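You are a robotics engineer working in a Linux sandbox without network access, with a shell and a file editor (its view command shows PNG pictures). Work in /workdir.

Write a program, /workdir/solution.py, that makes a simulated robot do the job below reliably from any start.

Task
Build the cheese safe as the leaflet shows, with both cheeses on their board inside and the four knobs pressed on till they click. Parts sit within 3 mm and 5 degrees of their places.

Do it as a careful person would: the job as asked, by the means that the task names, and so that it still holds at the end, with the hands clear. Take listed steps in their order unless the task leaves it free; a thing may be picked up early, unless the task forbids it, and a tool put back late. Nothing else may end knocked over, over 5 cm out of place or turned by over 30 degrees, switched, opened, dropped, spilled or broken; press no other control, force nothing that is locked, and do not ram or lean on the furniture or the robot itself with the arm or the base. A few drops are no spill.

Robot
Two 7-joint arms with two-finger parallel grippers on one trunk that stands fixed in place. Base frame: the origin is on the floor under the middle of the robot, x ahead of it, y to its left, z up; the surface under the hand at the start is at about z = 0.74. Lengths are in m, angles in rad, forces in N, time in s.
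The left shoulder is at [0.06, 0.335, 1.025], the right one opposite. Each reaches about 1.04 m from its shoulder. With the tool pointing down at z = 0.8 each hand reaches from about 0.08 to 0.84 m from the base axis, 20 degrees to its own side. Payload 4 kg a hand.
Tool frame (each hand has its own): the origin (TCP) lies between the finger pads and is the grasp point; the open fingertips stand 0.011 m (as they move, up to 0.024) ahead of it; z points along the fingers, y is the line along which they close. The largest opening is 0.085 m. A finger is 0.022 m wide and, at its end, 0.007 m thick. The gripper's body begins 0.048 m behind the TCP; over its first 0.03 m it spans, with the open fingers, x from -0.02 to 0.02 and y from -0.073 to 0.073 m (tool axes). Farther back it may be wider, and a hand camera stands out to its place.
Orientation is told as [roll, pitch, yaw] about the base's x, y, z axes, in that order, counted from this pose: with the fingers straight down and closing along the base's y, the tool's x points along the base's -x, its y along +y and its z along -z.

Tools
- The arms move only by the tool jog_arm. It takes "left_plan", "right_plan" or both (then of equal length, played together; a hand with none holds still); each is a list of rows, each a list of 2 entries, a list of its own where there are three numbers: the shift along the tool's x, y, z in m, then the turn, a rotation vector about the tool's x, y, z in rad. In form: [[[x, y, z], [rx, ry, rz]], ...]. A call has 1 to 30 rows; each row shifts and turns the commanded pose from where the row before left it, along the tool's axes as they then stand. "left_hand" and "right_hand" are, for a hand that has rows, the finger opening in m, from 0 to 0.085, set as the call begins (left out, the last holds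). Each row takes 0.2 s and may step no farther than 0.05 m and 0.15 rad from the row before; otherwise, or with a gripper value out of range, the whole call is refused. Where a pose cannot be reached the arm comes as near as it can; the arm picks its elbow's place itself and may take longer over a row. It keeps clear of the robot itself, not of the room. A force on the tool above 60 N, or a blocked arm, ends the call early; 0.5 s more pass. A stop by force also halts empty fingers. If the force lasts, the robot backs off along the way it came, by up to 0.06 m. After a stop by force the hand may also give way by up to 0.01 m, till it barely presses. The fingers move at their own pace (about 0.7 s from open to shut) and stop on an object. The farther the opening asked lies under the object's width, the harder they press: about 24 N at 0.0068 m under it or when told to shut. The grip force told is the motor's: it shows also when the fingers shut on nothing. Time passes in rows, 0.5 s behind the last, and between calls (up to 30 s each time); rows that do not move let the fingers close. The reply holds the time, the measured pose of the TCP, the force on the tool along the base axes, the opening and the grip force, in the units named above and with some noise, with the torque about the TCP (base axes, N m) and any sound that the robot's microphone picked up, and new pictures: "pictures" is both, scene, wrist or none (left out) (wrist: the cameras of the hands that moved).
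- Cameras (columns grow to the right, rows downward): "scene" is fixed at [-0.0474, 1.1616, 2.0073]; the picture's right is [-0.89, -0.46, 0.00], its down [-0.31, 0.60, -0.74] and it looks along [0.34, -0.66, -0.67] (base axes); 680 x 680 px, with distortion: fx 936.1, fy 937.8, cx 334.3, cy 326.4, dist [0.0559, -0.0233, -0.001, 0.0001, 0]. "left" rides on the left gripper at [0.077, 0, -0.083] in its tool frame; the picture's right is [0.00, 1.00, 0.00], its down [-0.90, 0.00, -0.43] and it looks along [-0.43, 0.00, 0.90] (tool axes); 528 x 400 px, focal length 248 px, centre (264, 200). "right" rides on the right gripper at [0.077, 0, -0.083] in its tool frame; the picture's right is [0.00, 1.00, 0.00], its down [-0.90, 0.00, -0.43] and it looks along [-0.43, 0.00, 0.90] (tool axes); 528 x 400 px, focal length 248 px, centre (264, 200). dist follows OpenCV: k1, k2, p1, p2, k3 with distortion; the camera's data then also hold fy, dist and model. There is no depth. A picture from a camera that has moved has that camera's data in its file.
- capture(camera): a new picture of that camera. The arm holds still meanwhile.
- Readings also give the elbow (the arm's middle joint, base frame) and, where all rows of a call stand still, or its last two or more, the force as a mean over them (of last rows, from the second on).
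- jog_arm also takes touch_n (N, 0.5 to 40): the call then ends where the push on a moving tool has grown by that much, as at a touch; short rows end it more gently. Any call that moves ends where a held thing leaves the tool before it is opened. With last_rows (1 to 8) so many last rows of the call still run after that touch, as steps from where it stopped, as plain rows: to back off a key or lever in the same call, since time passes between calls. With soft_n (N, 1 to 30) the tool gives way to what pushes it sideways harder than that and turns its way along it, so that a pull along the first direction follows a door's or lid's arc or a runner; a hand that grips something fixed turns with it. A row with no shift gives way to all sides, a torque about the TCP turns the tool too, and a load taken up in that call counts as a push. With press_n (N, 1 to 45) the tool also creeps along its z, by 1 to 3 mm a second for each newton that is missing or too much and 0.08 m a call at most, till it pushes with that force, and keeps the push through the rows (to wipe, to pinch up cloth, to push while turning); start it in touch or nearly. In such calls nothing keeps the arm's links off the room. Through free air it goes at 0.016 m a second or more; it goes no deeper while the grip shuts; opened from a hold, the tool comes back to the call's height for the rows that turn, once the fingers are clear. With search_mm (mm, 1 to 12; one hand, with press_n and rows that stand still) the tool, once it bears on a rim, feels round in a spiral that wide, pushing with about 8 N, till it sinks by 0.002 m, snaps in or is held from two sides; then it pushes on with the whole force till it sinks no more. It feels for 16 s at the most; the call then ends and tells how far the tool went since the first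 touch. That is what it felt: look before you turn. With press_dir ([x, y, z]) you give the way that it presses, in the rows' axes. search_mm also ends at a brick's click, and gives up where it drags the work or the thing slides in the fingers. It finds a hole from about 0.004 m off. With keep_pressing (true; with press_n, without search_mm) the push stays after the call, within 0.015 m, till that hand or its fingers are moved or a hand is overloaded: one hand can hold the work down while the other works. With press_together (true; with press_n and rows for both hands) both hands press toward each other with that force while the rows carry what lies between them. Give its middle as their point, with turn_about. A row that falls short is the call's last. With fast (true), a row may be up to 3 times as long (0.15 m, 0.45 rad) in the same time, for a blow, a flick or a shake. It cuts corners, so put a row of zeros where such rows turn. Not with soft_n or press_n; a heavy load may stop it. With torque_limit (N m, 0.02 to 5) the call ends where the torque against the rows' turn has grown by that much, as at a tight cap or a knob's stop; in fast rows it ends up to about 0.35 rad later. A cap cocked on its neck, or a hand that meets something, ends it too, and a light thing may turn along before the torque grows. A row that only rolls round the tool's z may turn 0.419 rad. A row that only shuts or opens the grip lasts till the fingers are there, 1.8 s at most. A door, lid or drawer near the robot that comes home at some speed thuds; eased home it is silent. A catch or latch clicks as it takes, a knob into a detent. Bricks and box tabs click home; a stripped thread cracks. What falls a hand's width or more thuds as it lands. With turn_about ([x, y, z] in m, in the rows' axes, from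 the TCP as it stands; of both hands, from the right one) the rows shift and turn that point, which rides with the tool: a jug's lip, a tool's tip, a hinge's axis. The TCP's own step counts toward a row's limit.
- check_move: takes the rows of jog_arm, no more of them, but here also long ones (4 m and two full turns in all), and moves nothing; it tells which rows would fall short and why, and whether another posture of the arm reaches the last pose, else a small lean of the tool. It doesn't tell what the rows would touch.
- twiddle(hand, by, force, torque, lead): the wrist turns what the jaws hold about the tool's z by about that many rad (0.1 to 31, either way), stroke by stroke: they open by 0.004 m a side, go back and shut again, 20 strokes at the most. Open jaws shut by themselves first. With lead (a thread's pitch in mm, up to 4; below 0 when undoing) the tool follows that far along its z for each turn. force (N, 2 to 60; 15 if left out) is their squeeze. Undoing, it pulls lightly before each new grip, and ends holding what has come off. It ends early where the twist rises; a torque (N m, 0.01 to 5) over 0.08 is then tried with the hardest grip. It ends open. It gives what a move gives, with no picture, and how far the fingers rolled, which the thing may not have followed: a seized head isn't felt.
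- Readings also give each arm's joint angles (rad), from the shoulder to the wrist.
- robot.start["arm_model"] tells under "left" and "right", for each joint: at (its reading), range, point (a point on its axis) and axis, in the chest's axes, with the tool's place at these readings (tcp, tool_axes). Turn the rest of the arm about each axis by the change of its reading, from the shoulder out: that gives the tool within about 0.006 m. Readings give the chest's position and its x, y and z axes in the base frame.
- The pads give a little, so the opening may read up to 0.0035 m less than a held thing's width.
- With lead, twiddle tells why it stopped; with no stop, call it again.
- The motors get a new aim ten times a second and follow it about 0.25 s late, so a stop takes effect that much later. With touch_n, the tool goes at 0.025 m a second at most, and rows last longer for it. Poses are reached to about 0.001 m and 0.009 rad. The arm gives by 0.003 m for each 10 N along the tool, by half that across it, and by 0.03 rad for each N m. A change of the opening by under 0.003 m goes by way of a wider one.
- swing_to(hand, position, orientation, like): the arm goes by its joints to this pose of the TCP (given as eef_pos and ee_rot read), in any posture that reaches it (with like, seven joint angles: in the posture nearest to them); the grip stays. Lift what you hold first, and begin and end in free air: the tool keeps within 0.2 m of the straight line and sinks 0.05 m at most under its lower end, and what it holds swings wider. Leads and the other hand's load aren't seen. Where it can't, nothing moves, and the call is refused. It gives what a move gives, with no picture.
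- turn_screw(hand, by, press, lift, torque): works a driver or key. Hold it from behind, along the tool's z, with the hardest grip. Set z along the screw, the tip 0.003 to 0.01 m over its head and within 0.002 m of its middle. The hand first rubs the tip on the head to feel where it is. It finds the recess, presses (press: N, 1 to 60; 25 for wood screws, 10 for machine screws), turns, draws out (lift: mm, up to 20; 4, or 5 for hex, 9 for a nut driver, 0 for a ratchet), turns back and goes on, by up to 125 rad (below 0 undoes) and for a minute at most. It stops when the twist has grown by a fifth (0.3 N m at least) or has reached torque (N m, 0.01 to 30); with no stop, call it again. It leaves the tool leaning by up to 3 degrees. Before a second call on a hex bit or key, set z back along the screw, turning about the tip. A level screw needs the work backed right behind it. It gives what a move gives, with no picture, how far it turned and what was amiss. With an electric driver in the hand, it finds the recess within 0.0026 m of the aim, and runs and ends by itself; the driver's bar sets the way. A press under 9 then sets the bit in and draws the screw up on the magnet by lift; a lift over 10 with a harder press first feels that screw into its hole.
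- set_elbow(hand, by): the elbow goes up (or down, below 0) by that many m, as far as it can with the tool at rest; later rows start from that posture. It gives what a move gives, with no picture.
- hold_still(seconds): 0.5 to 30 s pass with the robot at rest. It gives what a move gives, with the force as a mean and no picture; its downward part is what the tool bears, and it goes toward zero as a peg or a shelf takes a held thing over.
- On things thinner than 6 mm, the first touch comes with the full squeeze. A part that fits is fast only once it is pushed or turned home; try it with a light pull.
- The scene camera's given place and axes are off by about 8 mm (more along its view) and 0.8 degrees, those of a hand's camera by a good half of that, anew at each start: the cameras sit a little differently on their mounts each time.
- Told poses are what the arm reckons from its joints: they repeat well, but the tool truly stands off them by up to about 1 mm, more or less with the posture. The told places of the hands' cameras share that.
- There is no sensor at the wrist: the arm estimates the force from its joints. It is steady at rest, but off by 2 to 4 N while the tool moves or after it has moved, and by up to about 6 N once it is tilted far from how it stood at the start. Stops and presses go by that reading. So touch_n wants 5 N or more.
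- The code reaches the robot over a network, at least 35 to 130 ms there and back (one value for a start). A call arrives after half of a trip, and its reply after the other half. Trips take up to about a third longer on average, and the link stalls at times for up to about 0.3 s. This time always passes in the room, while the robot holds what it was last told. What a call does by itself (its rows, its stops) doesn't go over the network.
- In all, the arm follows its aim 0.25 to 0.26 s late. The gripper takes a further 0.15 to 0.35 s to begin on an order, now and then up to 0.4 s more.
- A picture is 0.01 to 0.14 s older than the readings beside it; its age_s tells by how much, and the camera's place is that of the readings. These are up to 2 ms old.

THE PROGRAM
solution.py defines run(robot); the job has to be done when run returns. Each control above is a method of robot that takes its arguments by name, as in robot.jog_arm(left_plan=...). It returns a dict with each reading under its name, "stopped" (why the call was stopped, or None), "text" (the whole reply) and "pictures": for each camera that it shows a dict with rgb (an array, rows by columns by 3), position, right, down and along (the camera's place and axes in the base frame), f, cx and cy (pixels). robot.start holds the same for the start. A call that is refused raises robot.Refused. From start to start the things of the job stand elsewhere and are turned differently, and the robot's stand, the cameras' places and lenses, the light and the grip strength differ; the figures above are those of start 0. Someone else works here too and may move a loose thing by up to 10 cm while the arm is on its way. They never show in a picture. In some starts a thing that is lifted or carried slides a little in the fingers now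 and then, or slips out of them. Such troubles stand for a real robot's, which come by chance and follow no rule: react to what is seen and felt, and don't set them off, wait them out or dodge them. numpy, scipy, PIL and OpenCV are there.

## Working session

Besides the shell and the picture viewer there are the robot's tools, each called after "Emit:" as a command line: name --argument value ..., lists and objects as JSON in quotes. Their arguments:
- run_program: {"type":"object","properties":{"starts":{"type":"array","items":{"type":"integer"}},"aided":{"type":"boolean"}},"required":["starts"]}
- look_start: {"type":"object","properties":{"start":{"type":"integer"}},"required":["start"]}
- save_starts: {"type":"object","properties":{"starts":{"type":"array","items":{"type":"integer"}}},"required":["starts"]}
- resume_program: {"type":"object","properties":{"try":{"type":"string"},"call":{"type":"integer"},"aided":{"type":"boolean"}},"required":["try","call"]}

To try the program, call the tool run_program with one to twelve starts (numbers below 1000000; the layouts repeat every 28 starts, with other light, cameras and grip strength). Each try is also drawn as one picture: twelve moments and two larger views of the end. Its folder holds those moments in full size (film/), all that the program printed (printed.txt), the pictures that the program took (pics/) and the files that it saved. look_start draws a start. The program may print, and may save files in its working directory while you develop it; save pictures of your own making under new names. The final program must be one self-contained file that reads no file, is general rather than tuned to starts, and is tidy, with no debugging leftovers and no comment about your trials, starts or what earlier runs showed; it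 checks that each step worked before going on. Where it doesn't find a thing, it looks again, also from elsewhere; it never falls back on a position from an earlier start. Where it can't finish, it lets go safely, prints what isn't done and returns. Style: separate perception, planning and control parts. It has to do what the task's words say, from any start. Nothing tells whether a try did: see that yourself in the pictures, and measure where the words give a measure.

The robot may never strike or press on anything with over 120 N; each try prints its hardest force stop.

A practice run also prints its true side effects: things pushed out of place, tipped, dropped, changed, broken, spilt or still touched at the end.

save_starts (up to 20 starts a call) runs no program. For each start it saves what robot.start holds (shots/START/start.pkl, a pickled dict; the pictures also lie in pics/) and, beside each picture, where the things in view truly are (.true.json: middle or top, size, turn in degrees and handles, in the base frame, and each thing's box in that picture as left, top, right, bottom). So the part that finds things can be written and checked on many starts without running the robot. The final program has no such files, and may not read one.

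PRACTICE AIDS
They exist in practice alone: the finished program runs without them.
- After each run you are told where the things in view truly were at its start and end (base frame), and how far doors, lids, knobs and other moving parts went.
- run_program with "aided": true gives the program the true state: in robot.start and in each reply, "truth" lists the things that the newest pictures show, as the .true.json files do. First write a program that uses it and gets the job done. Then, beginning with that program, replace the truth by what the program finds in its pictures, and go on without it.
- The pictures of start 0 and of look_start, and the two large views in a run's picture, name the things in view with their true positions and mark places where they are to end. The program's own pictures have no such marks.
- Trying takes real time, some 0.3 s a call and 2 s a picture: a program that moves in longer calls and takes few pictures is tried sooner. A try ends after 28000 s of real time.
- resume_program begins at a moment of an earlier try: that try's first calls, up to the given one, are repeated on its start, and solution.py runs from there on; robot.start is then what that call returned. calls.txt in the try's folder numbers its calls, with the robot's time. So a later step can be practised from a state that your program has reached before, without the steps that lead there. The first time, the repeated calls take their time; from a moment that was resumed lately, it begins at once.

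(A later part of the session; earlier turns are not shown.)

```bash
cd /workdir; ls; ls dev dev/src dev/exp; cat dev/src/00_head.py dev/src/10_geometry.py dev/src/20_shapes.py
```

```text
dev
pics
runs
shots
solution.py
start0
dev:
a.png
b.png
c2.py
cal0.pkl
colours.py
exp
fitdev.py
layouts.png
layouts.py
lib.py
m1.py
m2.py
m3.py
m4.py
m5.py
plot_layouts.py
reach.py
sheet0.png
sheet12.png
sheet18.png
sheet24.png
sheet6.png
src
t1.py
t2.py
t3.py
t4.py
trace.py
util.py

dev/exp:
base.py
e1.py
e2.py
e3.py
e4.py
survey.py

dev/src:
00_head.py
10_geometry.py
20_shapes.py
30_perception.py
40_linkage.py
"""Builds the cheese safe in the leaflet's order: board, cheeses, posts, short and long panels, roof, knobs.

The file has five parts: the geometry of the things, perception (hand cameras only), planning
(grasps and paths), control (arm motions) and the job itself. Lengths are in m, angles in rad,
and a pose is a 4 x 4 matrix. A thing's frame has its origin under its middle and z pointing up.
"""
import itertools
from dataclasses import dataclass
from functools import cached_property, lru_cache

import cv2
import numpy as np
from scipy import ndimage
from scipy.optimize import least_squares
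from scipy.spatial.transform import Rotation

MM = 1e-3
DEG = np.pi / 180
X, Y, Z = np.eye(3)



class Mishap(Exception):
    """A step didn't go as planned."""


# ======================================================================================
# Geometry
# ======================================================================================

def turn(vector):
    """The rotation matrix of a rotation vector."""
    return cv2.Rodrigues(np.asarray(vector, float))[0]


def turn_vector(matrix):
    return Rotation.from_matrix(matrix).as_rotvec()


def pose(position=(0, 0, 0), rotation=np.eye(3)):
    result = np.eye(4)
    result[:3, :3], result[:3, 3] = rotation, position
    return result


def upright(x=0.0, y=0.0, z=0.0, yaw=0.0):
    return pose((x, y, z), turn(yaw * Z))


def hand_pose(position, heading, pitch=0.0):
    """The tool pointing down, its camera on the side of the heading and its fingers leaning that way by pitch."""
    return pose(position, turn(heading * Z) @ turn(-pitch * Y) @ np.diag([1.0, -1, -1]))


def twist(six):
    """The pose given by a shift and a rotation vector."""
    return pose(six[:3], turn(six[3:]))


def inverse(frame):
    return pose(-frame[:3, 3] @ frame[:3, :3], frame[:3, :3].T)


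def apply(frame, points):
    return np.asarray(points) @ frame[:3, :3].T + frame[:3, 3]


def shifted(frame, shift):
    return pose(frame[:3, 3] + shift, frame[:3, :3])


def turned(frame, vector, pivot):
    """The frame turned by a rotation vector about a point, both given in the outer frame."""
    rotation = turn(vector)
    return pose(pivot + rotation @ (frame[:3, 3] - pivot), rotation @ frame[:3, :3])


def between(a, b, share):
    """The pose that share of the way from a to b."""
    rotation = a[:3, :3] @ turn(share * turn_vector(a[:3, :3].T @ b[:3, :3]))
    return pose(a[:3, 3] + share * (b[:3, 3] - a[:3, 3]), rotation)


def gap(a, b):
    """Distance and angle between two poses."""
    return np.linalg.norm(a[:3, 3] - b[:3, 3]), np.linalg.norm(turn_vector(a[:3, :3].T @ b[:3, :3]))


def stepped(path, length, angle):
    """The poses along a path after its first, no farther apart than that length and angle."""
    steps = []
    for a, b in zip(path, path[1:]):
        count = int(np.ceil(max(np.divide(gap(a, b), (length, angle))) + 1e-9))
        steps += [between(a, b, (index + 1) / count) for index in range(count)]
    return steps


def yaw_of(frame):
    return np.arctan2(frame[1, 0] - frame[0, 1], frame[0, 0] + frame[1, 1])


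def tilt_of(frame):
    return np.arccos(np.clip(frame[2, 2], -1, 1))


def wrapped(angle):
    return (angle + np.pi) % (2 * np.pi) - np.pi


def unit(vectors):
    return vectors / np.maximum(np.linalg.norm(vectors, axis=-1, keepdims=True), 1e-12)


def box_corners(box):
    return np.array(list(itertools.product(*box.T)))


def box_points(boxes, step):
    """Points spread over the faces of the boxes, which are rows of their lowest and highest corner."""
    clouds = [np.empty((0, 3))]
    for low, high in boxes:
        ticks = [np.linspace(a, b, int(np.ceil((b - a) / step)) + 1) for a, b in zip(low, high)]
        grid = np.stack(np.meshgrid(*ticks), -1).reshape(-1, 3)
        clouds.append(grid[(np.isclose(grid, low) | np.isclose(grid, high)).any(axis=1)])
    return np.vstack(clouds)


def box_distance(boxes, points, most=0.05):
    """Distance of the nearest point to the nearest box, up to that much; below zero when it is inside."""
    near = (points > boxes[:, 0].min(axis=0) - most) & (points < boxes[:, 1].max(axis=0) + most)
    points = points[near.all(axis=1), None]
    outside = np.maximum(boxes[:, 0] - points, points - boxes[:, 1])
    return (np.linalg.norm(np.maximum(outside, 0), axis=2) + np.minimum(outside.max(axis=2), 0)).min(initial=most)


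def blocked(boxes, points, eye, grow):
    """Which points are hidden from the eye by the boxes, grown by a margin."""
    rays = (eye - points)[:, None]
    rays = np.where(np.abs(rays) < 1e-9, 1e-9, rays)
    low, high = (boxes[:, 0] - grow - points[:, None]) / rays, (boxes[:, 1] + grow - points[:, None]) / rays
    enter, leave = np.minimum(low, high).max(axis=2), np.maximum(low, high).min(axis=2)
    return ((enter < leave) & (leave > 0) & (enter < 0.9)).any(axis=1)


# ======================================================================================
# The things (their measures are in mm)
# ======================================================================================

def span(x, y, z):
    """A box as rows of its lowest and highest corner; a single number stands for a centred width."""
    return np.array([(-side / 2, side / 2) if np.isscalar(side) else sorted(side) for side in (x, y, z)]).T


def rectangle(length, width, x=0.0, y=0.0):
    return np.array([(-1, -1), (1, -1), (1, 1), (-1, 1)]) * (length / 2, width / 2) + (x, y)


def line(start, end):
    """Samples along an edge, as rows of point and direction."""
    start, end = np.asarray(start, float), np.asarray(end, float)
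    length = np.linalg.norm(end - start)
    count = int(np.clip(round(length / 5), 3, 20))
    inset = min(1.5 / length, 0.25)
    share = inset + (1 - 2 * inset) * (np.arange(count) + 0.5) / count
    return np.c_[start + share[:, None] * (end - start), np.tile((end - start) / length, (count, 1))]


def loop(corners):
    return np.vstack([line(a, b) for a, b in zip(corners, np.roll(corners, -1, axis=0))])


def level(polygon, z):
    return loop(np.c_[polygon, np.full(len(polygon), z)])


def prism(polygon, bottom, top):
    uprights = [line((*corner, bottom), (*corner, top)) for corner in polygon]
    return np.vstack([level(polygon, bottom), level(polygon, top), *uprights])


def ring(x, y, z, radius, count=16):
    angle = np.arange(count) * 2 * np.pi / count
    cos, sin = np.cos(angle), np.sin(angle)
    return np.c_[x + radius * cos, y + radius * sin, np.full(count, z), -sin, cos, np.zeros(count)]


def arc(r, z, width, height, start, end):
    """Profile rows (r, z, outward normal) along an ellipse; the angles are those of the normal, in degrees."""
    angle = np.arange(start, end + 0.1, 1.5) * DEG
    cos, sin = np.cos(angle), np.sin(angle)
    scale = np.maximum(np.hypot(width * cos, height * sin), 1e-9)
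    return np.c_[r + width ** 2 * cos / scale, z + height ** 2 * sin / scale, cos, sin]


def wall(r, bottom, top):
    return np.array([(r, z, 1, 0) for z in np.arange(bottom + 1, top - 0.5, 1.0)])


class Shape:
    """How a thing is built: boxes of a material each, sharp edges, and a turned part with its profile."""

    def __init__(self, solids=(), edges=(), lathe=None, symmetry=2, skin=None):
        self.squares, self.symmetry = len(solids), symmetry
        self.profile, self.hoops = np.empty((0, 4)), np.empty((0, 3))
        if lathe:
            r, z = np.vstack(lathe[1:]).T[:2]
            solids = [*solids, (lathe[0], span(2 * r.max(), 2 * r.max(), (z.min(), z.max())))]
            self.profile = np.vstack(lathe[1:]) * (MM, MM, 1, 1)
            self.hoops = np.vstack([ring(0, 0, *at, 12)[:, :3] for at in zip(z[::15], r[::15])]) * MM
        self.materials = [material for material, _ in solids]
        self.boxes = np.array([box for _, box in solids]) * MM
        self.edges = np.vstack([np.empty((0, 6)), *edges]) * (MM, MM, MM, 1, 1, 1)
        self.skin = np.vstack([box_points(self.boxes[:self.squares], 11 * MM), self.hoops]) if skin is None else skin * MM
        self.centre = (self.boxes[:, 0].min(axis=0) + self.boxes[:, 1].max(axis=0)) / 2
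        self.size = self.boxes[:, 1].max(axis=0) - self.boxes[:, 0].min(axis=0)

    def outline(self, eye):
        """The edge samples that the thing itself doesn't hide from the point eye."""
        edges, rim = self.edges, self.rim(eye)
        return np.vstack([edges[~blocked(self.boxes, edges[:, :3], eye, -0.2 * MM)],
                          rim[~blocked(self.boxes[:self.squares], rim[:, :3], eye, -0.2 * MM)]])

    def rim(self, eye):
        """Samples along the line where the turned part meets its background, about 2 mm apart."""
        r, z, out, up = self.profile.T
        cosine = (r * out + up * (z - eye[2])) / (out * max(np.hypot(*eye[:2]), 0.1 * np.abs(eye[2])) + 1e-12)
        grazed = np.abs(cosine) < 1
        spread = np.arccos(cosine[grazed])
        angle = np.arctan2(eye[1], eye[0]) + np.r_[spread, -spread]
        r, z, out, up = np.tile(self.profile[grazed], (2, 1)).T
        points = np.c_[r * np.cos(angle), r * np.sin(angle), z]
        rays = eye - points
        directions = unit(np.cross(np.c_[out * np.cos(angle), out * np.sin(angle), up], rays))
        share = (self.profile[:, 1] - z[:, None]) / (rays[:, 2:] + 1e-9)
        passing = np.linalg.norm(points[:, None, :2] + share[..., None] * rays[:, None, :2], axis=2)
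        samples = np.c_[points, directions][~(passing < self.profile[:, 0] - 0.3 * MM).any(axis=1)]
        return samples[np.unique(np.round(samples[:, :3] / (2 * MM)), axis=0, return_index=True)[1]]


def post_shape():
    """A square post with a tenon below, a dowel on top and grooves in its +x and +y faces."""
    half, slot, floor = 10.9, 3.7, 5.0
    section = [(-half, -half), (half, -half), (half, -slot), (floor, -slot), (floor, slot), (half, slot),
               (half, half), (slot, half), (slot, floor), (-slot, floor), (-slot, half), (-half, half)]
    uprights = [line((*corner, 16), (*corner, 106)) for corner in section if half in np.abs(corner)]
    return Shape([("green", span(2 * half, 2 * half, (16, 106))), (None, span(13, 13, (0, 16)))],
                 [level(section, 106), level(rectangle(2 * half, 2 * half), 16), prism(rectangle(13, 13), 0, 16), *uprights],
                 (None, wall(4.4, 106, 124), arc(2.4, 124, 2, 3, 0, 90)), symmetry=1)


def panel_shape(length):
    """A wooden frame round a gauze."""
    window = rectangle(length - 24, 64, 0, 44)
    return Shape([("light", span(length, 6, (76, 88))), (None, span(length, 6, (0, 76)))],
                 [prism(rectangle(length, 6), 0, 88), *[loop(np.insert(window, 1, y, axis=1)) for y in (-3, 3)]])


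def leaflet_shape():
    """A sheet that leans back along x; it is found by where its white foot meets the table."""
    slope = np.array([np.cos(60 * DEG), 0, np.sin(60 * DEG)])
    sheet = [up * slope + side * Y for up, side in rectangle(297, 420, 148.5)]
    skin = [up * slope + side * Y for up in np.linspace(0, 297, 21) for side in np.linspace(-210, 210, 29)]
    return Shape([("white", span((0, 12), 420, (-1, 0))), ("table", span((-12, 0), 420, (-1, 0)))], [loop(sheet)],
                 symmetry=1, skin=np.array(skin))


CORNERS = rectangle(160, 112)
POST_HOLES = (-75, -25, 25, 75)
PANEL_SLOTS = {-60: 100, -20: 100, 20: 148, 60: 148}
BASE_TOP, RACK_FLOOR, TENON, POST_TOP, PLATE = 29, 8, 16, 106, 9

BASE = Shape([("dark", span(206, 158, (0, BASE_TOP)))],
             [prism(rectangle(206, 158), 0, BASE_TOP), *[level(rectangle(15, 15, *at), BASE_TOP) for at in CORNERS]])
BOARD = Shape([("light", span(124, 72, (0, 8))), (None, span(14, 44, (8, 36)))], [prism(rectangle(124, 72), 0, 8)])
CHEESE = Shape(lathe=("white", arc(17, 6, 5.5, 6, -90, 0), wall(22.5, 6, 24), arc(17, 24, 5.5, 6, 0, 90)), symmetry=0)
POST = post_shape()
PANELS = {length: panel_shape(length) for length in (100, 148)}
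ROOF = Shape([("green", span(200, 150, (0, PLATE)))],
             [prism(rectangle(200, 150), 0, PLATE), *[ring(*at, PLATE, 5.25) for at in CORNERS]],
             ("dark", arc(13.4, PLATE, 0.01, 0.01, -90, 0), arc(8, 34.5, 7.9, 7, -45, 0), arc(8, 34.5, 7.9, 7.5, 0, 90)))
KNOB = Shape(lathe=("dark", arc(9.3, 0, 0.01, 0.01, -90, 0), wall(9.3, 0, 12),
                    arc(0, 18.7, 11.4, 8, -45, 0), arc(0, 18.7, 11.4, 7.3, 0, 90)), symmetry=0)
POST_RACK = Shape([("grey", span(200, 48, (0, 24)))],
                  [prism(rectangle(200, 48), 0, 24), *[level(rectangle(15, 15, x), 24) for x in POST_HOLES]])
PANEL_RACK = Shape([("grey", span(174, 150, (0, 24)))], [prism(rectangle(174, 150), 0, 24)], symmetry=1)
LEAFLET = leaflet_shape()

FINGERTIP, FINGER_LINK = 24 * MM, 57 * MM


def fingertip(opening):
    """How far the fingertips stand ahead of the TCP."""
    return FINGERTIP - FINGER_LINK + np.sqrt(FINGER_LINK ** 2 - (opening / 2 - 6.4 * MM) ** 2)


def finger_boxes(opening):
    """The fingers, their links and the palm, in the tool frame."""
    half, tip = opening / 2 / MM, fingertip(opening) / MM
    finger = [(22, (half, half + 8), (tip - 38, tip)), (15, (half, half + 12), (tip - 38, tip - 8)),
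              (16, (half, half + 17), (tip - 46, tip - 36))]
    for share in (0, 0.2, 0.4):
        y, z = half + 8 - share * (half - 5), tip - 46 - share * (tip + 30)
        finger += [(36, (y - 5, y + 6), (z - 7, z + 5)), (18, (y, y + 22 + 55 * share), (z - 7, z + 3))]
    fingers = [span(x, np.multiply(y, side), z) for x, y, z in finger for side in (-1, 1)]
    return np.array([*fingers, span(44, 80, (-78, -55))]) * MM


def hand_boxes(opening):
    """All the room that a hand takes up, with its camera and wrist."""
    body = [span(40, 146, (-78, -48)), span((-56, 45), 146, (-140, -78)), span((40, 100), 44, (-125, -66)),
            span(110, 110, (-370, -140))]
    return np.vstack([finger_boxes(opening), np.array(body) * MM])


@dataclass(eq=False)
class Thing:
    name: str
    shape: Shape
    pose: np.ndarray
    holder: "Thing" = None

    @property
    def centre(self):
        return apply(self.pose, self.shape.centre)

    @property
    def skin(self):
        return apply(self.pose, self.shape.skin)

    def moved(self, change):
        return Thing(self.name, self.shape, change @ self.pose)


def kit(height):
    """The things of the job as they rest at first, in groups that stand together, each round the z axis."""
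    def single(name, shape):
        return [Thing(name, shape, upright(z=height))]

    posts, panels = single("post rack", POST_RACK), single("panel rack", PANEL_RACK)
    foot = height + RACK_FLOOR * MM
    posts += [Thing("post", POST, upright(x * MM, 0, foot), posts[0]) for x in POST_HOLES]
    panels += [Thing("short panel" if length == 100 else "long panel", PANELS[length], upright(0, y * MM, foot), panels[0])
               for y, length in PANEL_SLOTS.items()]
    return [single("base", BASE), single("roof", ROOF), panels, single("board", BOARD), posts, single("leaflet", LEAFLET),
            *[single("cheese", CHEESE) for _ in range(2)], *[single("knob", KNOB) for _ in range(4)]]
```

```bash
cd /workdir; cat dev/src/30_perception.py
```

```text
# ======================================================================================
# Perception
# ======================================================================================

# Each material as soft ranges of hue (degrees), saturation and value, with the table's colour as the standard.
TABLE_COLOUR = np.array([1.0, 0.85, 0.42])
MATERIALS = {
    "table": ((37, 40, 55, 60), (0.2, 0.3, 1, 2), (0.2, 0.35, 9, 10)),
    "dark": ((-60, -40, 26, 34), (0.03, 0.1, 1, 2), (0.03, 0.08, 0.65, 0.95)),
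    "light": ((18, 24, 38, 41), (0.15, 0.25, 1, 2), (0.45, 0.7, 9, 10)),
    "grey": ((15, 22, 38, 41), (0.1, 0.2, 1, 2), (0.1, 0.25, 0.85, 1.1)),
    "green": ((50, 60, 180, 200), (0.05, 0.12, 1, 2), (0.03, 0.1, 9, 10)),
    "white": ((-99, -98, 70, 110), (-2, -1, 0.18, 0.3), (0.45, 0.7, 9, 10)),
}

# How far a thing may be from where it is thought to be: shifts, then turns, along a frame's axes.
ON_TABLE = np.array([6 * MM, 6 * MM, 1 * MM, 4e-3, 4e-3, 5 * DEG])
SEATED = np.array([1 * MM, 1 * MM, 0.7 * MM, 8e-3, 8e-3, 3 * DEG])
ROUGHLY = np.array([9 * MM, 9 * MM, 7 * MM, 4e-3, 4e-3, 3 * DEG])
MOUNT = np.array([5 * MM, 5 * MM, 9 * MM, 9e-3, 9e-3, 9e-3])
FOUND = 0.4


def sample(image, pixels):
    """The image at a two-dimensional array of pixel places."""
    return cv2.remap(image, pixels.astype(np.float32), None, cv2.INTER_LINEAR, borderMode=cv2.BORDER_REPLICATE)


class Camera:
    """What is learnt of a hand camera: how it sits off its told place, and its colour cast."""

    def __init__(self):
        self.mount = np.eye(4)
        self.balance = None

    def balance_on(self, rgb):
        red, green, blue = colours = rgb[::4, ::4].reshape(-1, 3).T
        yellow = (blue < 0.62 * green) & (red < 1.32 * green) & (red > 0.95 * green) & (green > 50)
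        if not yellow.any():
            raise Mishap("the table isn't in sight")
        self.balance = (TABLE_COLOUR / np.median(colours[:, yellow], axis=1)).astype(np.float32)


class View:
    """A picture of a hand camera, with the place it was taken from and the fingers that stand in it."""

    def __init__(self, picture, camera, tool, opening):
        self.rgb = picture["rgb"].astype(np.float32)
        self.camera, self.tool, self.hand = camera, tool, finger_boxes(opening)
        axes = np.array([picture["right"], picture["down"], picture["along"]]).T
        self.told = pose(picture["position"], turn(turn_vector(axes)))
        self.focal, self.middle = picture["f"], np.array([picture["cx"], picture["cy"]]) - 0.5
        self.size = np.array(self.rgb.shape[1::-1])
        if camera.balance is None:
            camera.balance_on(self.rgb)

    @property
    def pose(self):
        return self.told @ self.camera.mount

    @property
    def eye(self):
        return self.pose[:3, 3]

    def project(self, points):
        local = apply(inverse(self.pose), points)
        return local[..., :2] / np.maximum(local[..., 2:], MM) * self.focal + self.middle

    def rays(self, pixels):
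        return np.insert((pixels - self.middle) / self.focal, 2, 1, axis=-1) @ self.pose[:3, :3].T

    def framed(self, pixels):
        return ((pixels > 2) & (pixels < self.size - 3)).all(axis=-1)

    def shows(self, points, things=()):
        """Which points lie in the picture with neither the hand nor one of the things before them."""
        seen = self.framed(self.project(points))
        for frame, boxes, grow in [(self.tool, self.hand, MM)] + [(t.pose, t.shape.boxes, -0.2 * MM) for t in things]:
            into = inverse(frame)
            seen[seen] = ~blocked(boxes, apply(into, points[seen]), apply(into, self.eye), grow)
        return seen

    def open_pixels(self, things):
        """1 where the picture is taken up neither by the hand nor by one of the things."""
        pixels = np.stack(np.meshgrid(*[np.arange(3, side - 3, 6) for side in self.size]), -1)
        seen = self.shows(self.eye + self.rays(pixels).reshape(-1, 3) * 0.2).reshape(pixels.shape[:2])
        mask = cv2.resize(seen.astype(np.float32), tuple(self.size))
        for thing in things:
            ahead = thing.skin[(thing.skin - self.eye) @ self.pose[:3, 2] > 0.02]
            if len(ahead):
                cv2.fillConvexPoly(mask, cv2.convexHull(self.project(ahead).round().astype(np.int32)), 0)
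        return cv2.erode(mask, np.ones((5, 5)))

    @cached_property
    def materials(self):
        """For each material, how much each pixel looks like it."""
        balanced = cv2.GaussianBlur(self.rgb, (0, 0), 0.7) * self.camera.balance
        hue, saturation, value = cv2.split(cv2.cvtColor(balanced, cv2.COLOR_RGB2HSV))
        channels = (np.where(hue > 280, hue - 360, hue), saturation, value)
        return {name: np.prod([np.interp(channel, limits, (0, 1, 1, 0)) for channel, limits in zip(channels, ranges)],
                              axis=0).astype(np.float32) for name, ranges in MATERIALS.items()}


class Chart:
    """The materials that some views show in level planes over a rectangle, leaving out the known things."""

    CELL = 3 * MM

    def __init__(self, views, low, high, known=()):
        self.views = [(view, view.open_pixels(known)) for view in views]
        self.grid = np.stack(np.meshgrid(*[np.arange(a, b, self.CELL) for a, b in zip(low, high)]), -1)

    def layer(self, material, z):
        total, weight = 0, 0.3
        for view, open_pixels in self.views:
            pixels = view.project(np.insert(self.grid, 2, z, axis=-1))
            seen = view.framed(pixels) * sample(open_pixels, pixels)
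            total, weight = total + seen * sample(view.materials[material], pixels), weight + seen
        return (total / weight).astype(np.float32)

    def table(self, z):
        """The outline of the table top, as a rectangle."""
        yellow = cv2.morphologyEx((self.layer("table", z) > 0.5).astype(np.uint8), cv2.MORPH_OPEN, np.ones((3, 3)))
        labels = ndimage.label(yellow)[0]
        sizes = np.bincount(labels.ravel(), yellow.ravel())
        return cv2.boxPoints(cv2.minAreaRect(self.grid[sizes[labels] > 0.25 * sizes.max()].astype(np.float32)))

    def stencils(self, things):
        """For each material and height: plus on the top faces of the things, minus on a band round them."""
        half = int(max(np.abs(thing.skin[:, :2]).max() for thing in things) / self.CELL) + 6
        faces = []
        for thing in things:
            for index, (material, box) in enumerate(zip(thing.shape.materials, thing.shape.boxes)):
                square = index < thing.shape.squares
                points = apply(thing.pose, box_corners(box) if square else thing.shape.hoops)
                hull = cv2.convexHull(np.round((points[:, :2] / self.CELL + half) * 16).astype(np.int32))
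                mask = cv2.fillConvexPoly(np.zeros((2 * half + 1, 2 * half + 1), np.uint8), hull, 1, shift=4)
                height = points[:, 2].max() - (0 if square else np.ptp(points[:, 2]) / 3)
                faces.append((material, round(height, 3), mask))
        stencils = {}
        for key in {face[:2] for face in faces if face[0]}:
            own = np.max([mask for *face, mask in faces if tuple(face) == key], axis=0)
            above = np.max([mask * (z > key[1]) for _, z, mask in faces], axis=0)
            inside, band = own > above, cv2.dilate(own, np.ones((9, 9))) > own
            if inside.any():
                stencils[key] = (inside / inside.sum() - band / band.sum()).astype(np.float32)
        return stencils

    def search(self, things, yaws):
        """The places that suit a group of things which stands round the z axis: (score, move), the best first."""
        layers, scores = {}, []
        for yaw in yaws:
            stencils = self.stencils([thing.moved(upright(yaw=yaw)) for thing in things])
            layers.update({key: self.layer(*key) for key in stencils if key not in layers})
            scores.append(np.mean([cv2.filter2D(layers[key], -1, stencil, borderType=cv2.BORDER_CONSTANT)
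                                   for key, stencil in stencils.items()], axis=0))
        best, which = np.max(scores, axis=0), np.argmax(scores, axis=0)
        peaks = map(tuple, np.argwhere((best == ndimage.maximum_filter(best, 9)) & (best > 0.15)))
        places = [(best[at], upright(*self.grid[at], 0, yaws[which[at]])) for at in peaks]
        return sorted(places, key=lambda place: -place[0])


class Edges:
    """The edges that a view should show of some things, and the picture's contrast across each sample of them."""

    STEP = 0.5

    def __init__(self, view, things, others, reach):
        self.view = view
        rows = [np.empty((0, 6))]
        for thing in things:
            local = thing.shape.outline(apply(inverse(thing.pose), view.eye))
            points = apply(thing.pose, local[:, :3])
            seen = view.shows(points, [other for other in (*things, *others) if other is not thing])
            rows.append(np.c_[points, local[:, 3:] @ thing.pose[:3, :3].T][seen])
        self.points, directions = np.hsplit(np.vstack(rows), 2)
        pixels = view.project(self.points)
        along = unit(view.project(self.points + 1e-4 * directions) - pixels)
        across = along[:, ::-1] * (-1, 1)
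        self.slopes = np.stack([np.sum((view.project(self.points + 1e-5 * axis) - pixels) * across, axis=1) / 1e-5
                                for axis in (X, Y, Z)], axis=1)
        self.offsets = np.arange(-np.ceil(reach) - 1, np.ceil(reach) + 1.1, self.STEP)
        self.contrast = np.zeros((len(pixels), len(self.offsets)))
        if len(pixels):
            lines = pixels[:, None] + self.offsets[:, None] * across[:, None]
            colours = sum(sample(view.rgb, lines + shift * along[:, None]) for shift in (-1.5, -0.5, 0.5, 1.5)) / 4
            change = ndimage.gaussian_filter1d(colours, 1.2, axis=1, order=1) / self.STEP
            self.contrast = np.linalg.norm(change, axis=2) * view.framed(lines)
        self.crests = np.zeros_like(self.contrast)
        left, middle, right = self.contrast[:, :-2], self.contrast[:, 1:-1], self.contrast[:, 2:]
        self.crests[:, 1:-1] = ((middle >= left) & (middle > right)) * middle ** 2 / (middle ** 2 + 8 ** 2)

    def jacobian(self, frame):
        """How the samples move across their edges, in pixels, as the things shift and turn along a frame's axes."""
        return np.c_[self.slopes @ frame[:3, :3], np.cross(self.points - frame[:3, 3], self.slopes) @ frame[:3, :3]]

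    def nearest(self, expected, width):
        """For each sample the offset of the best edge near the expected offset, and how far it is trusted."""
        trust = self.crests * np.exp(-0.5 * ((self.offsets - expected[:, None]) / width) ** 2)
        rows, index = np.arange(len(trust)), np.clip(trust.argmax(axis=1), 1, len(self.offsets) - 2)
        left, middle, right = (self.contrast[rows, index + step] for step in (-1, 0, 1))
        fine = np.clip(0.5 * (left - right) / np.minimum(left - 2 * middle + right, -1e-9), -1, 1)
        return self.offsets[index] + self.STEP * fine, trust[rows, index]


def best_step(edges, jacobians, slack):
    """The step on a grid over the loosest directions that lays the most samples on edges."""
    pixels = 2 * slack * np.sqrt(np.mean(np.vstack(jacobians) ** 2, axis=0))
    counts = np.clip(np.round(pixels / 1.5), 0, 8).astype(int)
    counts[np.argsort(pixels)[:2]] = 0
    while np.prod(2 * counts + 1) > 6000:
        counts[np.argmin(np.where(counts > 0, pixels / np.maximum(counts, 1), np.inf))] -= 1
    grid = np.array(list(itertools.product(*[np.arange(-n, n + 1) / max(n, 1) for n in counts])))
    blur = max(np.max(pixels / np.maximum(counts, 1) * (counts > 0)) / 2, 0.75)
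    score = 0
    for edge, jacobian in zip(edges, jacobians):
        near = np.exp(-0.5 * ((edge.offsets[:, None] - edge.offsets) / blur) ** 2)
        chance = np.minimum(edge.crests @ near, 1)
        chance[:, [0, -1]] = 0
        index = np.round((jacobian @ (2 * slack * grid).T - edge.offsets[0]) / edge.STEP).astype(int)
        score = score + np.take_along_axis(chance, np.clip(index, 0, len(edge.offsets) - 1), axis=1).sum(axis=0)
    return 2 * slack * grid[np.argmax(score * (1 - 0.03 * np.sum(grid ** 2, axis=1)))]


def settle_on_edges(edges, jacobians, slack, drift, widths):
    """The step that lays the samples on their edges, by least squares; drift is how far things have come already."""
    step = np.zeros(len(slack))
    for width in widths:
        normal, pull = np.diag(slack ** -2.0), -drift / slack ** 2
        for edge, jacobian in zip(edges, jacobians):
            offsets, trust = edge.nearest(jacobian @ step, width)
            normal, pull = normal + jacobian.T @ (trust[:, None] * jacobian), pull + jacobian.T @ (trust * offsets)
        step = np.linalg.solve(normal, pull)
    return step


@dataclass
class Fit:
    """How things have to move to lie on their edges, the share of samples that then do, and their number."""
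    change: np.ndarray
    support: float
    samples: int


def fit(things, views, others, frame, slack):
    """Fits things, as one rigid group, to the edges in some views."""
    drift, change = np.zeros(6), np.eye(4)
    size = max(np.linalg.norm(thing.skin - frame[:3, 3], axis=1).max() for thing in things)
    for widths in (None, (2, 1.5, 1, 1), (1, 0.7, 0.7, 0.7)):
        moved, edges = [thing.moved(change) for thing in things], []
        for view in views:
            scale = view.focal / np.linalg.norm(things[0].centre - view.eye)
            reach = 4 if widths else min(2.5 * scale * (slack[:3].max() + size * slack[3:].max()) + 3, 60)
            edges.append(Edges(view, moved, others, reach))
        samples = sum(len(edge.points) for edge in edges)
        if samples < 8:
            return Fit(np.eye(4), 0, samples)
        jacobians = [edge.jacobian(change @ frame) for edge in edges]
        step = settle_on_edges(edges, jacobians, slack, drift, widths) if widths else best_step(edges, jacobians, slack)
        drift, change = drift + step, change @ frame @ twist(step) @ inverse(frame)
    support = sum(edge.nearest(jacobian @ step, 0.8)[1].sum() for edge, jacobian in zip(edges, jacobians)) / samples
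    return Fit(change, support, samples)


def calibrate(camera, views, groups):
    """Finds how a camera sits on its hand from groups of things seen from several sides; gives the groups' heights."""
    slack = np.r_[MOUNT, np.tile(ROUGHLY * (1, 1, 0.5, 1, 1, 1), len(groups))]
    frames = [group[0].pose for group in groups]
    camera.mount, sightings = np.eye(4), []
    for view, (index, group) in itertools.product(views, enumerate(groups)):
        found = fit(group, [view], sum(groups[:index] + groups[index + 1:], []), frames[index], ROUGHLY)
        if found.samples >= 60 and found.support > FOUND:
            sightings.append((view, index, inverse(view.told) @ found.change @ frames[index]))

    def placed(drift):
        return twist(drift[:6]), [frame @ twist(step) for frame, step in zip(frames, drift[6:].reshape(-1, 6))]

    def misfit(drift):
        mount, poses = placed(drift)
        errors = [(view.told @ mount @ seen - poses[index])[:3] * (0.06, 0.06, 0, 1) for view, index, seen in sightings]
        return np.r_[np.ravel(errors) / MM, drift / slack]

    drift = least_squares(misfit, np.zeros(len(slack)), loss="soft_l1", x_scale=slack).x
    for widths in ((2, 2, 1.5, 1), (1, 0.7, 0.7)):
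        camera.mount, poses = placed(drift)
        moved = [[thing.moved(now @ inverse(was)) for thing in group] for group, now, was in zip(groups, poses, frames)]
        edges, jacobians = [], []
        for view, index, _ in sightings:
            edges.append(Edges(view, moved[index], sum(moved[:index] + moved[index + 1:], []), 5))
            jacobian = np.zeros((len(edges[-1].points), len(groups) + 1, 6))
            jacobian[:, 0], jacobian[:, index + 1] = -edges[-1].jacobian(view.pose), edges[-1].jacobian(poses[index])
            jacobians.append(jacobian.reshape(-1, len(slack)))
        drift = drift + settle_on_edges(edges, jacobians, slack, drift, widths)
    camera.mount, poses = placed(drift)
    _log3(camera, poses, sightings)
    return [poses[index][2, 3] for _, index, _ in sightings]


class Bench:
    """What is known of the table and of the things on it."""

    AREA = (0.25, -0.9), (1.15, 0.7)

    def __init__(self):
        self.height = 0.74
        self.outline = None
        self.things = []

    def named(self, *names):
        return [thing for thing in self.things if thing.name in names]

    def family(self, thing):
        """A thing and all that it carries."""
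        return [thing] + [member for other in self.things if other.holder is thing for member in self.family(other)]

    def besides(self, *things):
        return [other for other in self.things if other not in things]

    def move(self, thing, change):
        for member in self.family(thing):
            member.pose = change @ member.pose

    def margin(self, point):
        """How far a point lies inside the table's outline."""
        return cv2.pointPolygonTest(self.outline, (float(point[0]), float(point[1])), True)

    def places(self, group, views, known, area=AREA):
        """Where the colours suggest that a group of things stands, as it now rests: (score, move), the best first."""
        leader = group[0]
        home = upright(*-leader.centre[:2])
        turns = leader.shape.symmetry if len(group) == 1 and tilt_of(leader.pose) < 0.1 else 1
        yaws = np.arange(0, 360 / turns, 6) * DEG if turns else [0]
        places = Chart(views, *area, known).search([thing.moved(home) for thing in group], yaws)
        return [(score, move @ home) for score, move in places if self.margin(move[:2, 3]) > 0]

    def find(self, group, views, known, area=AREA):
        """The best fit of a group of things among the places that suit its colours."""
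        places = self.places(group, views, known, area)[:5]
        best, merit = Fit(np.eye(4), 0, 0), 0
        for score, move in places:
            if score > max(merit, 0.6 * places[0][0]):
                moved = [thing.moved(move) for thing in group]
                slack = np.maximum(ON_TABLE, np.r_[moved[0].shape.size[:2] / 20, np.zeros(4)])
                found = fit(moved, views, known, upright(*moved[0].centre, yaw_of(moved[0].pose)), slack)
                _log(group[0].name, score, found, moved)
                if score * found.support > merit:
                    best, merit = Fit(found.change @ move, found.support, found.samples), score * found.support
        return best

    def face_grooves(self, post, views):
        """Turns a post's model by quarter turns till its grooves lie where the views show dark strips."""
        strip = np.array([(11, 0, z) for z in range(30, 101, 10)] + [(8, 0, POST_TOP + 0.1)] * 3) * MM
        darkness = np.zeros(4)
        for quarter, view in itertools.product(range(4), views):
            frame = post.pose @ upright(yaw=quarter * np.pi / 2)
            points = apply(frame, strip[:, None] + np.outer((-7.2, 0, 7.2), Y) * MM)
            seen = view.shows(points.reshape(-1, 3), self.things).reshape(-1, 3).all(axis=1)
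            pixels = view.project(points)
            left, middle, right = np.log(sample(view.rgb, pixels).sum(axis=2) + 20).T
            width = np.linalg.norm(pixels[:, 0] - pixels[:, 2], axis=1)
            darkness[quarter] += np.sum(seen * width * (np.clip(np.minimum(left, right) - middle, 0, 0.5) - 0.15))
        _log2(darkness.round())
        post.pose = post.pose @ upright(yaw=np.argmax(darkness + np.roll(darkness, -1)) * np.pi / 2)

    def discover(self, views):
        """Calibrates the cameras and finds all things in the views; tells which it can't find."""
        self.things, self.outline = [], Chart(views, *self.AREA).table(self.height)
        landmarks = []
        for group in kit(self.height)[:5]:
            for _, move in self.places(group, views, sum(landmarks, []))[:1]:
                landmarks.append([thing.moved(move) for thing in group])
        own_views = {view.camera: [other for other in views if other.camera is view.camera] for view in views}
        self.height = np.median(sum([calibrate(camera, own, landmarks) for camera, own in own_views.items()], []))
        missing = []
        for group in kit(self.height):
            found = self.find(group, views, self.things)
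            if found.support < FOUND:
                missing.append(group[0].name)
                continue
            self.things += group
            self.move(group[0], found.change)
        for post in self.named("post"):
            self.face_grooves(post, views)
        return missing
```

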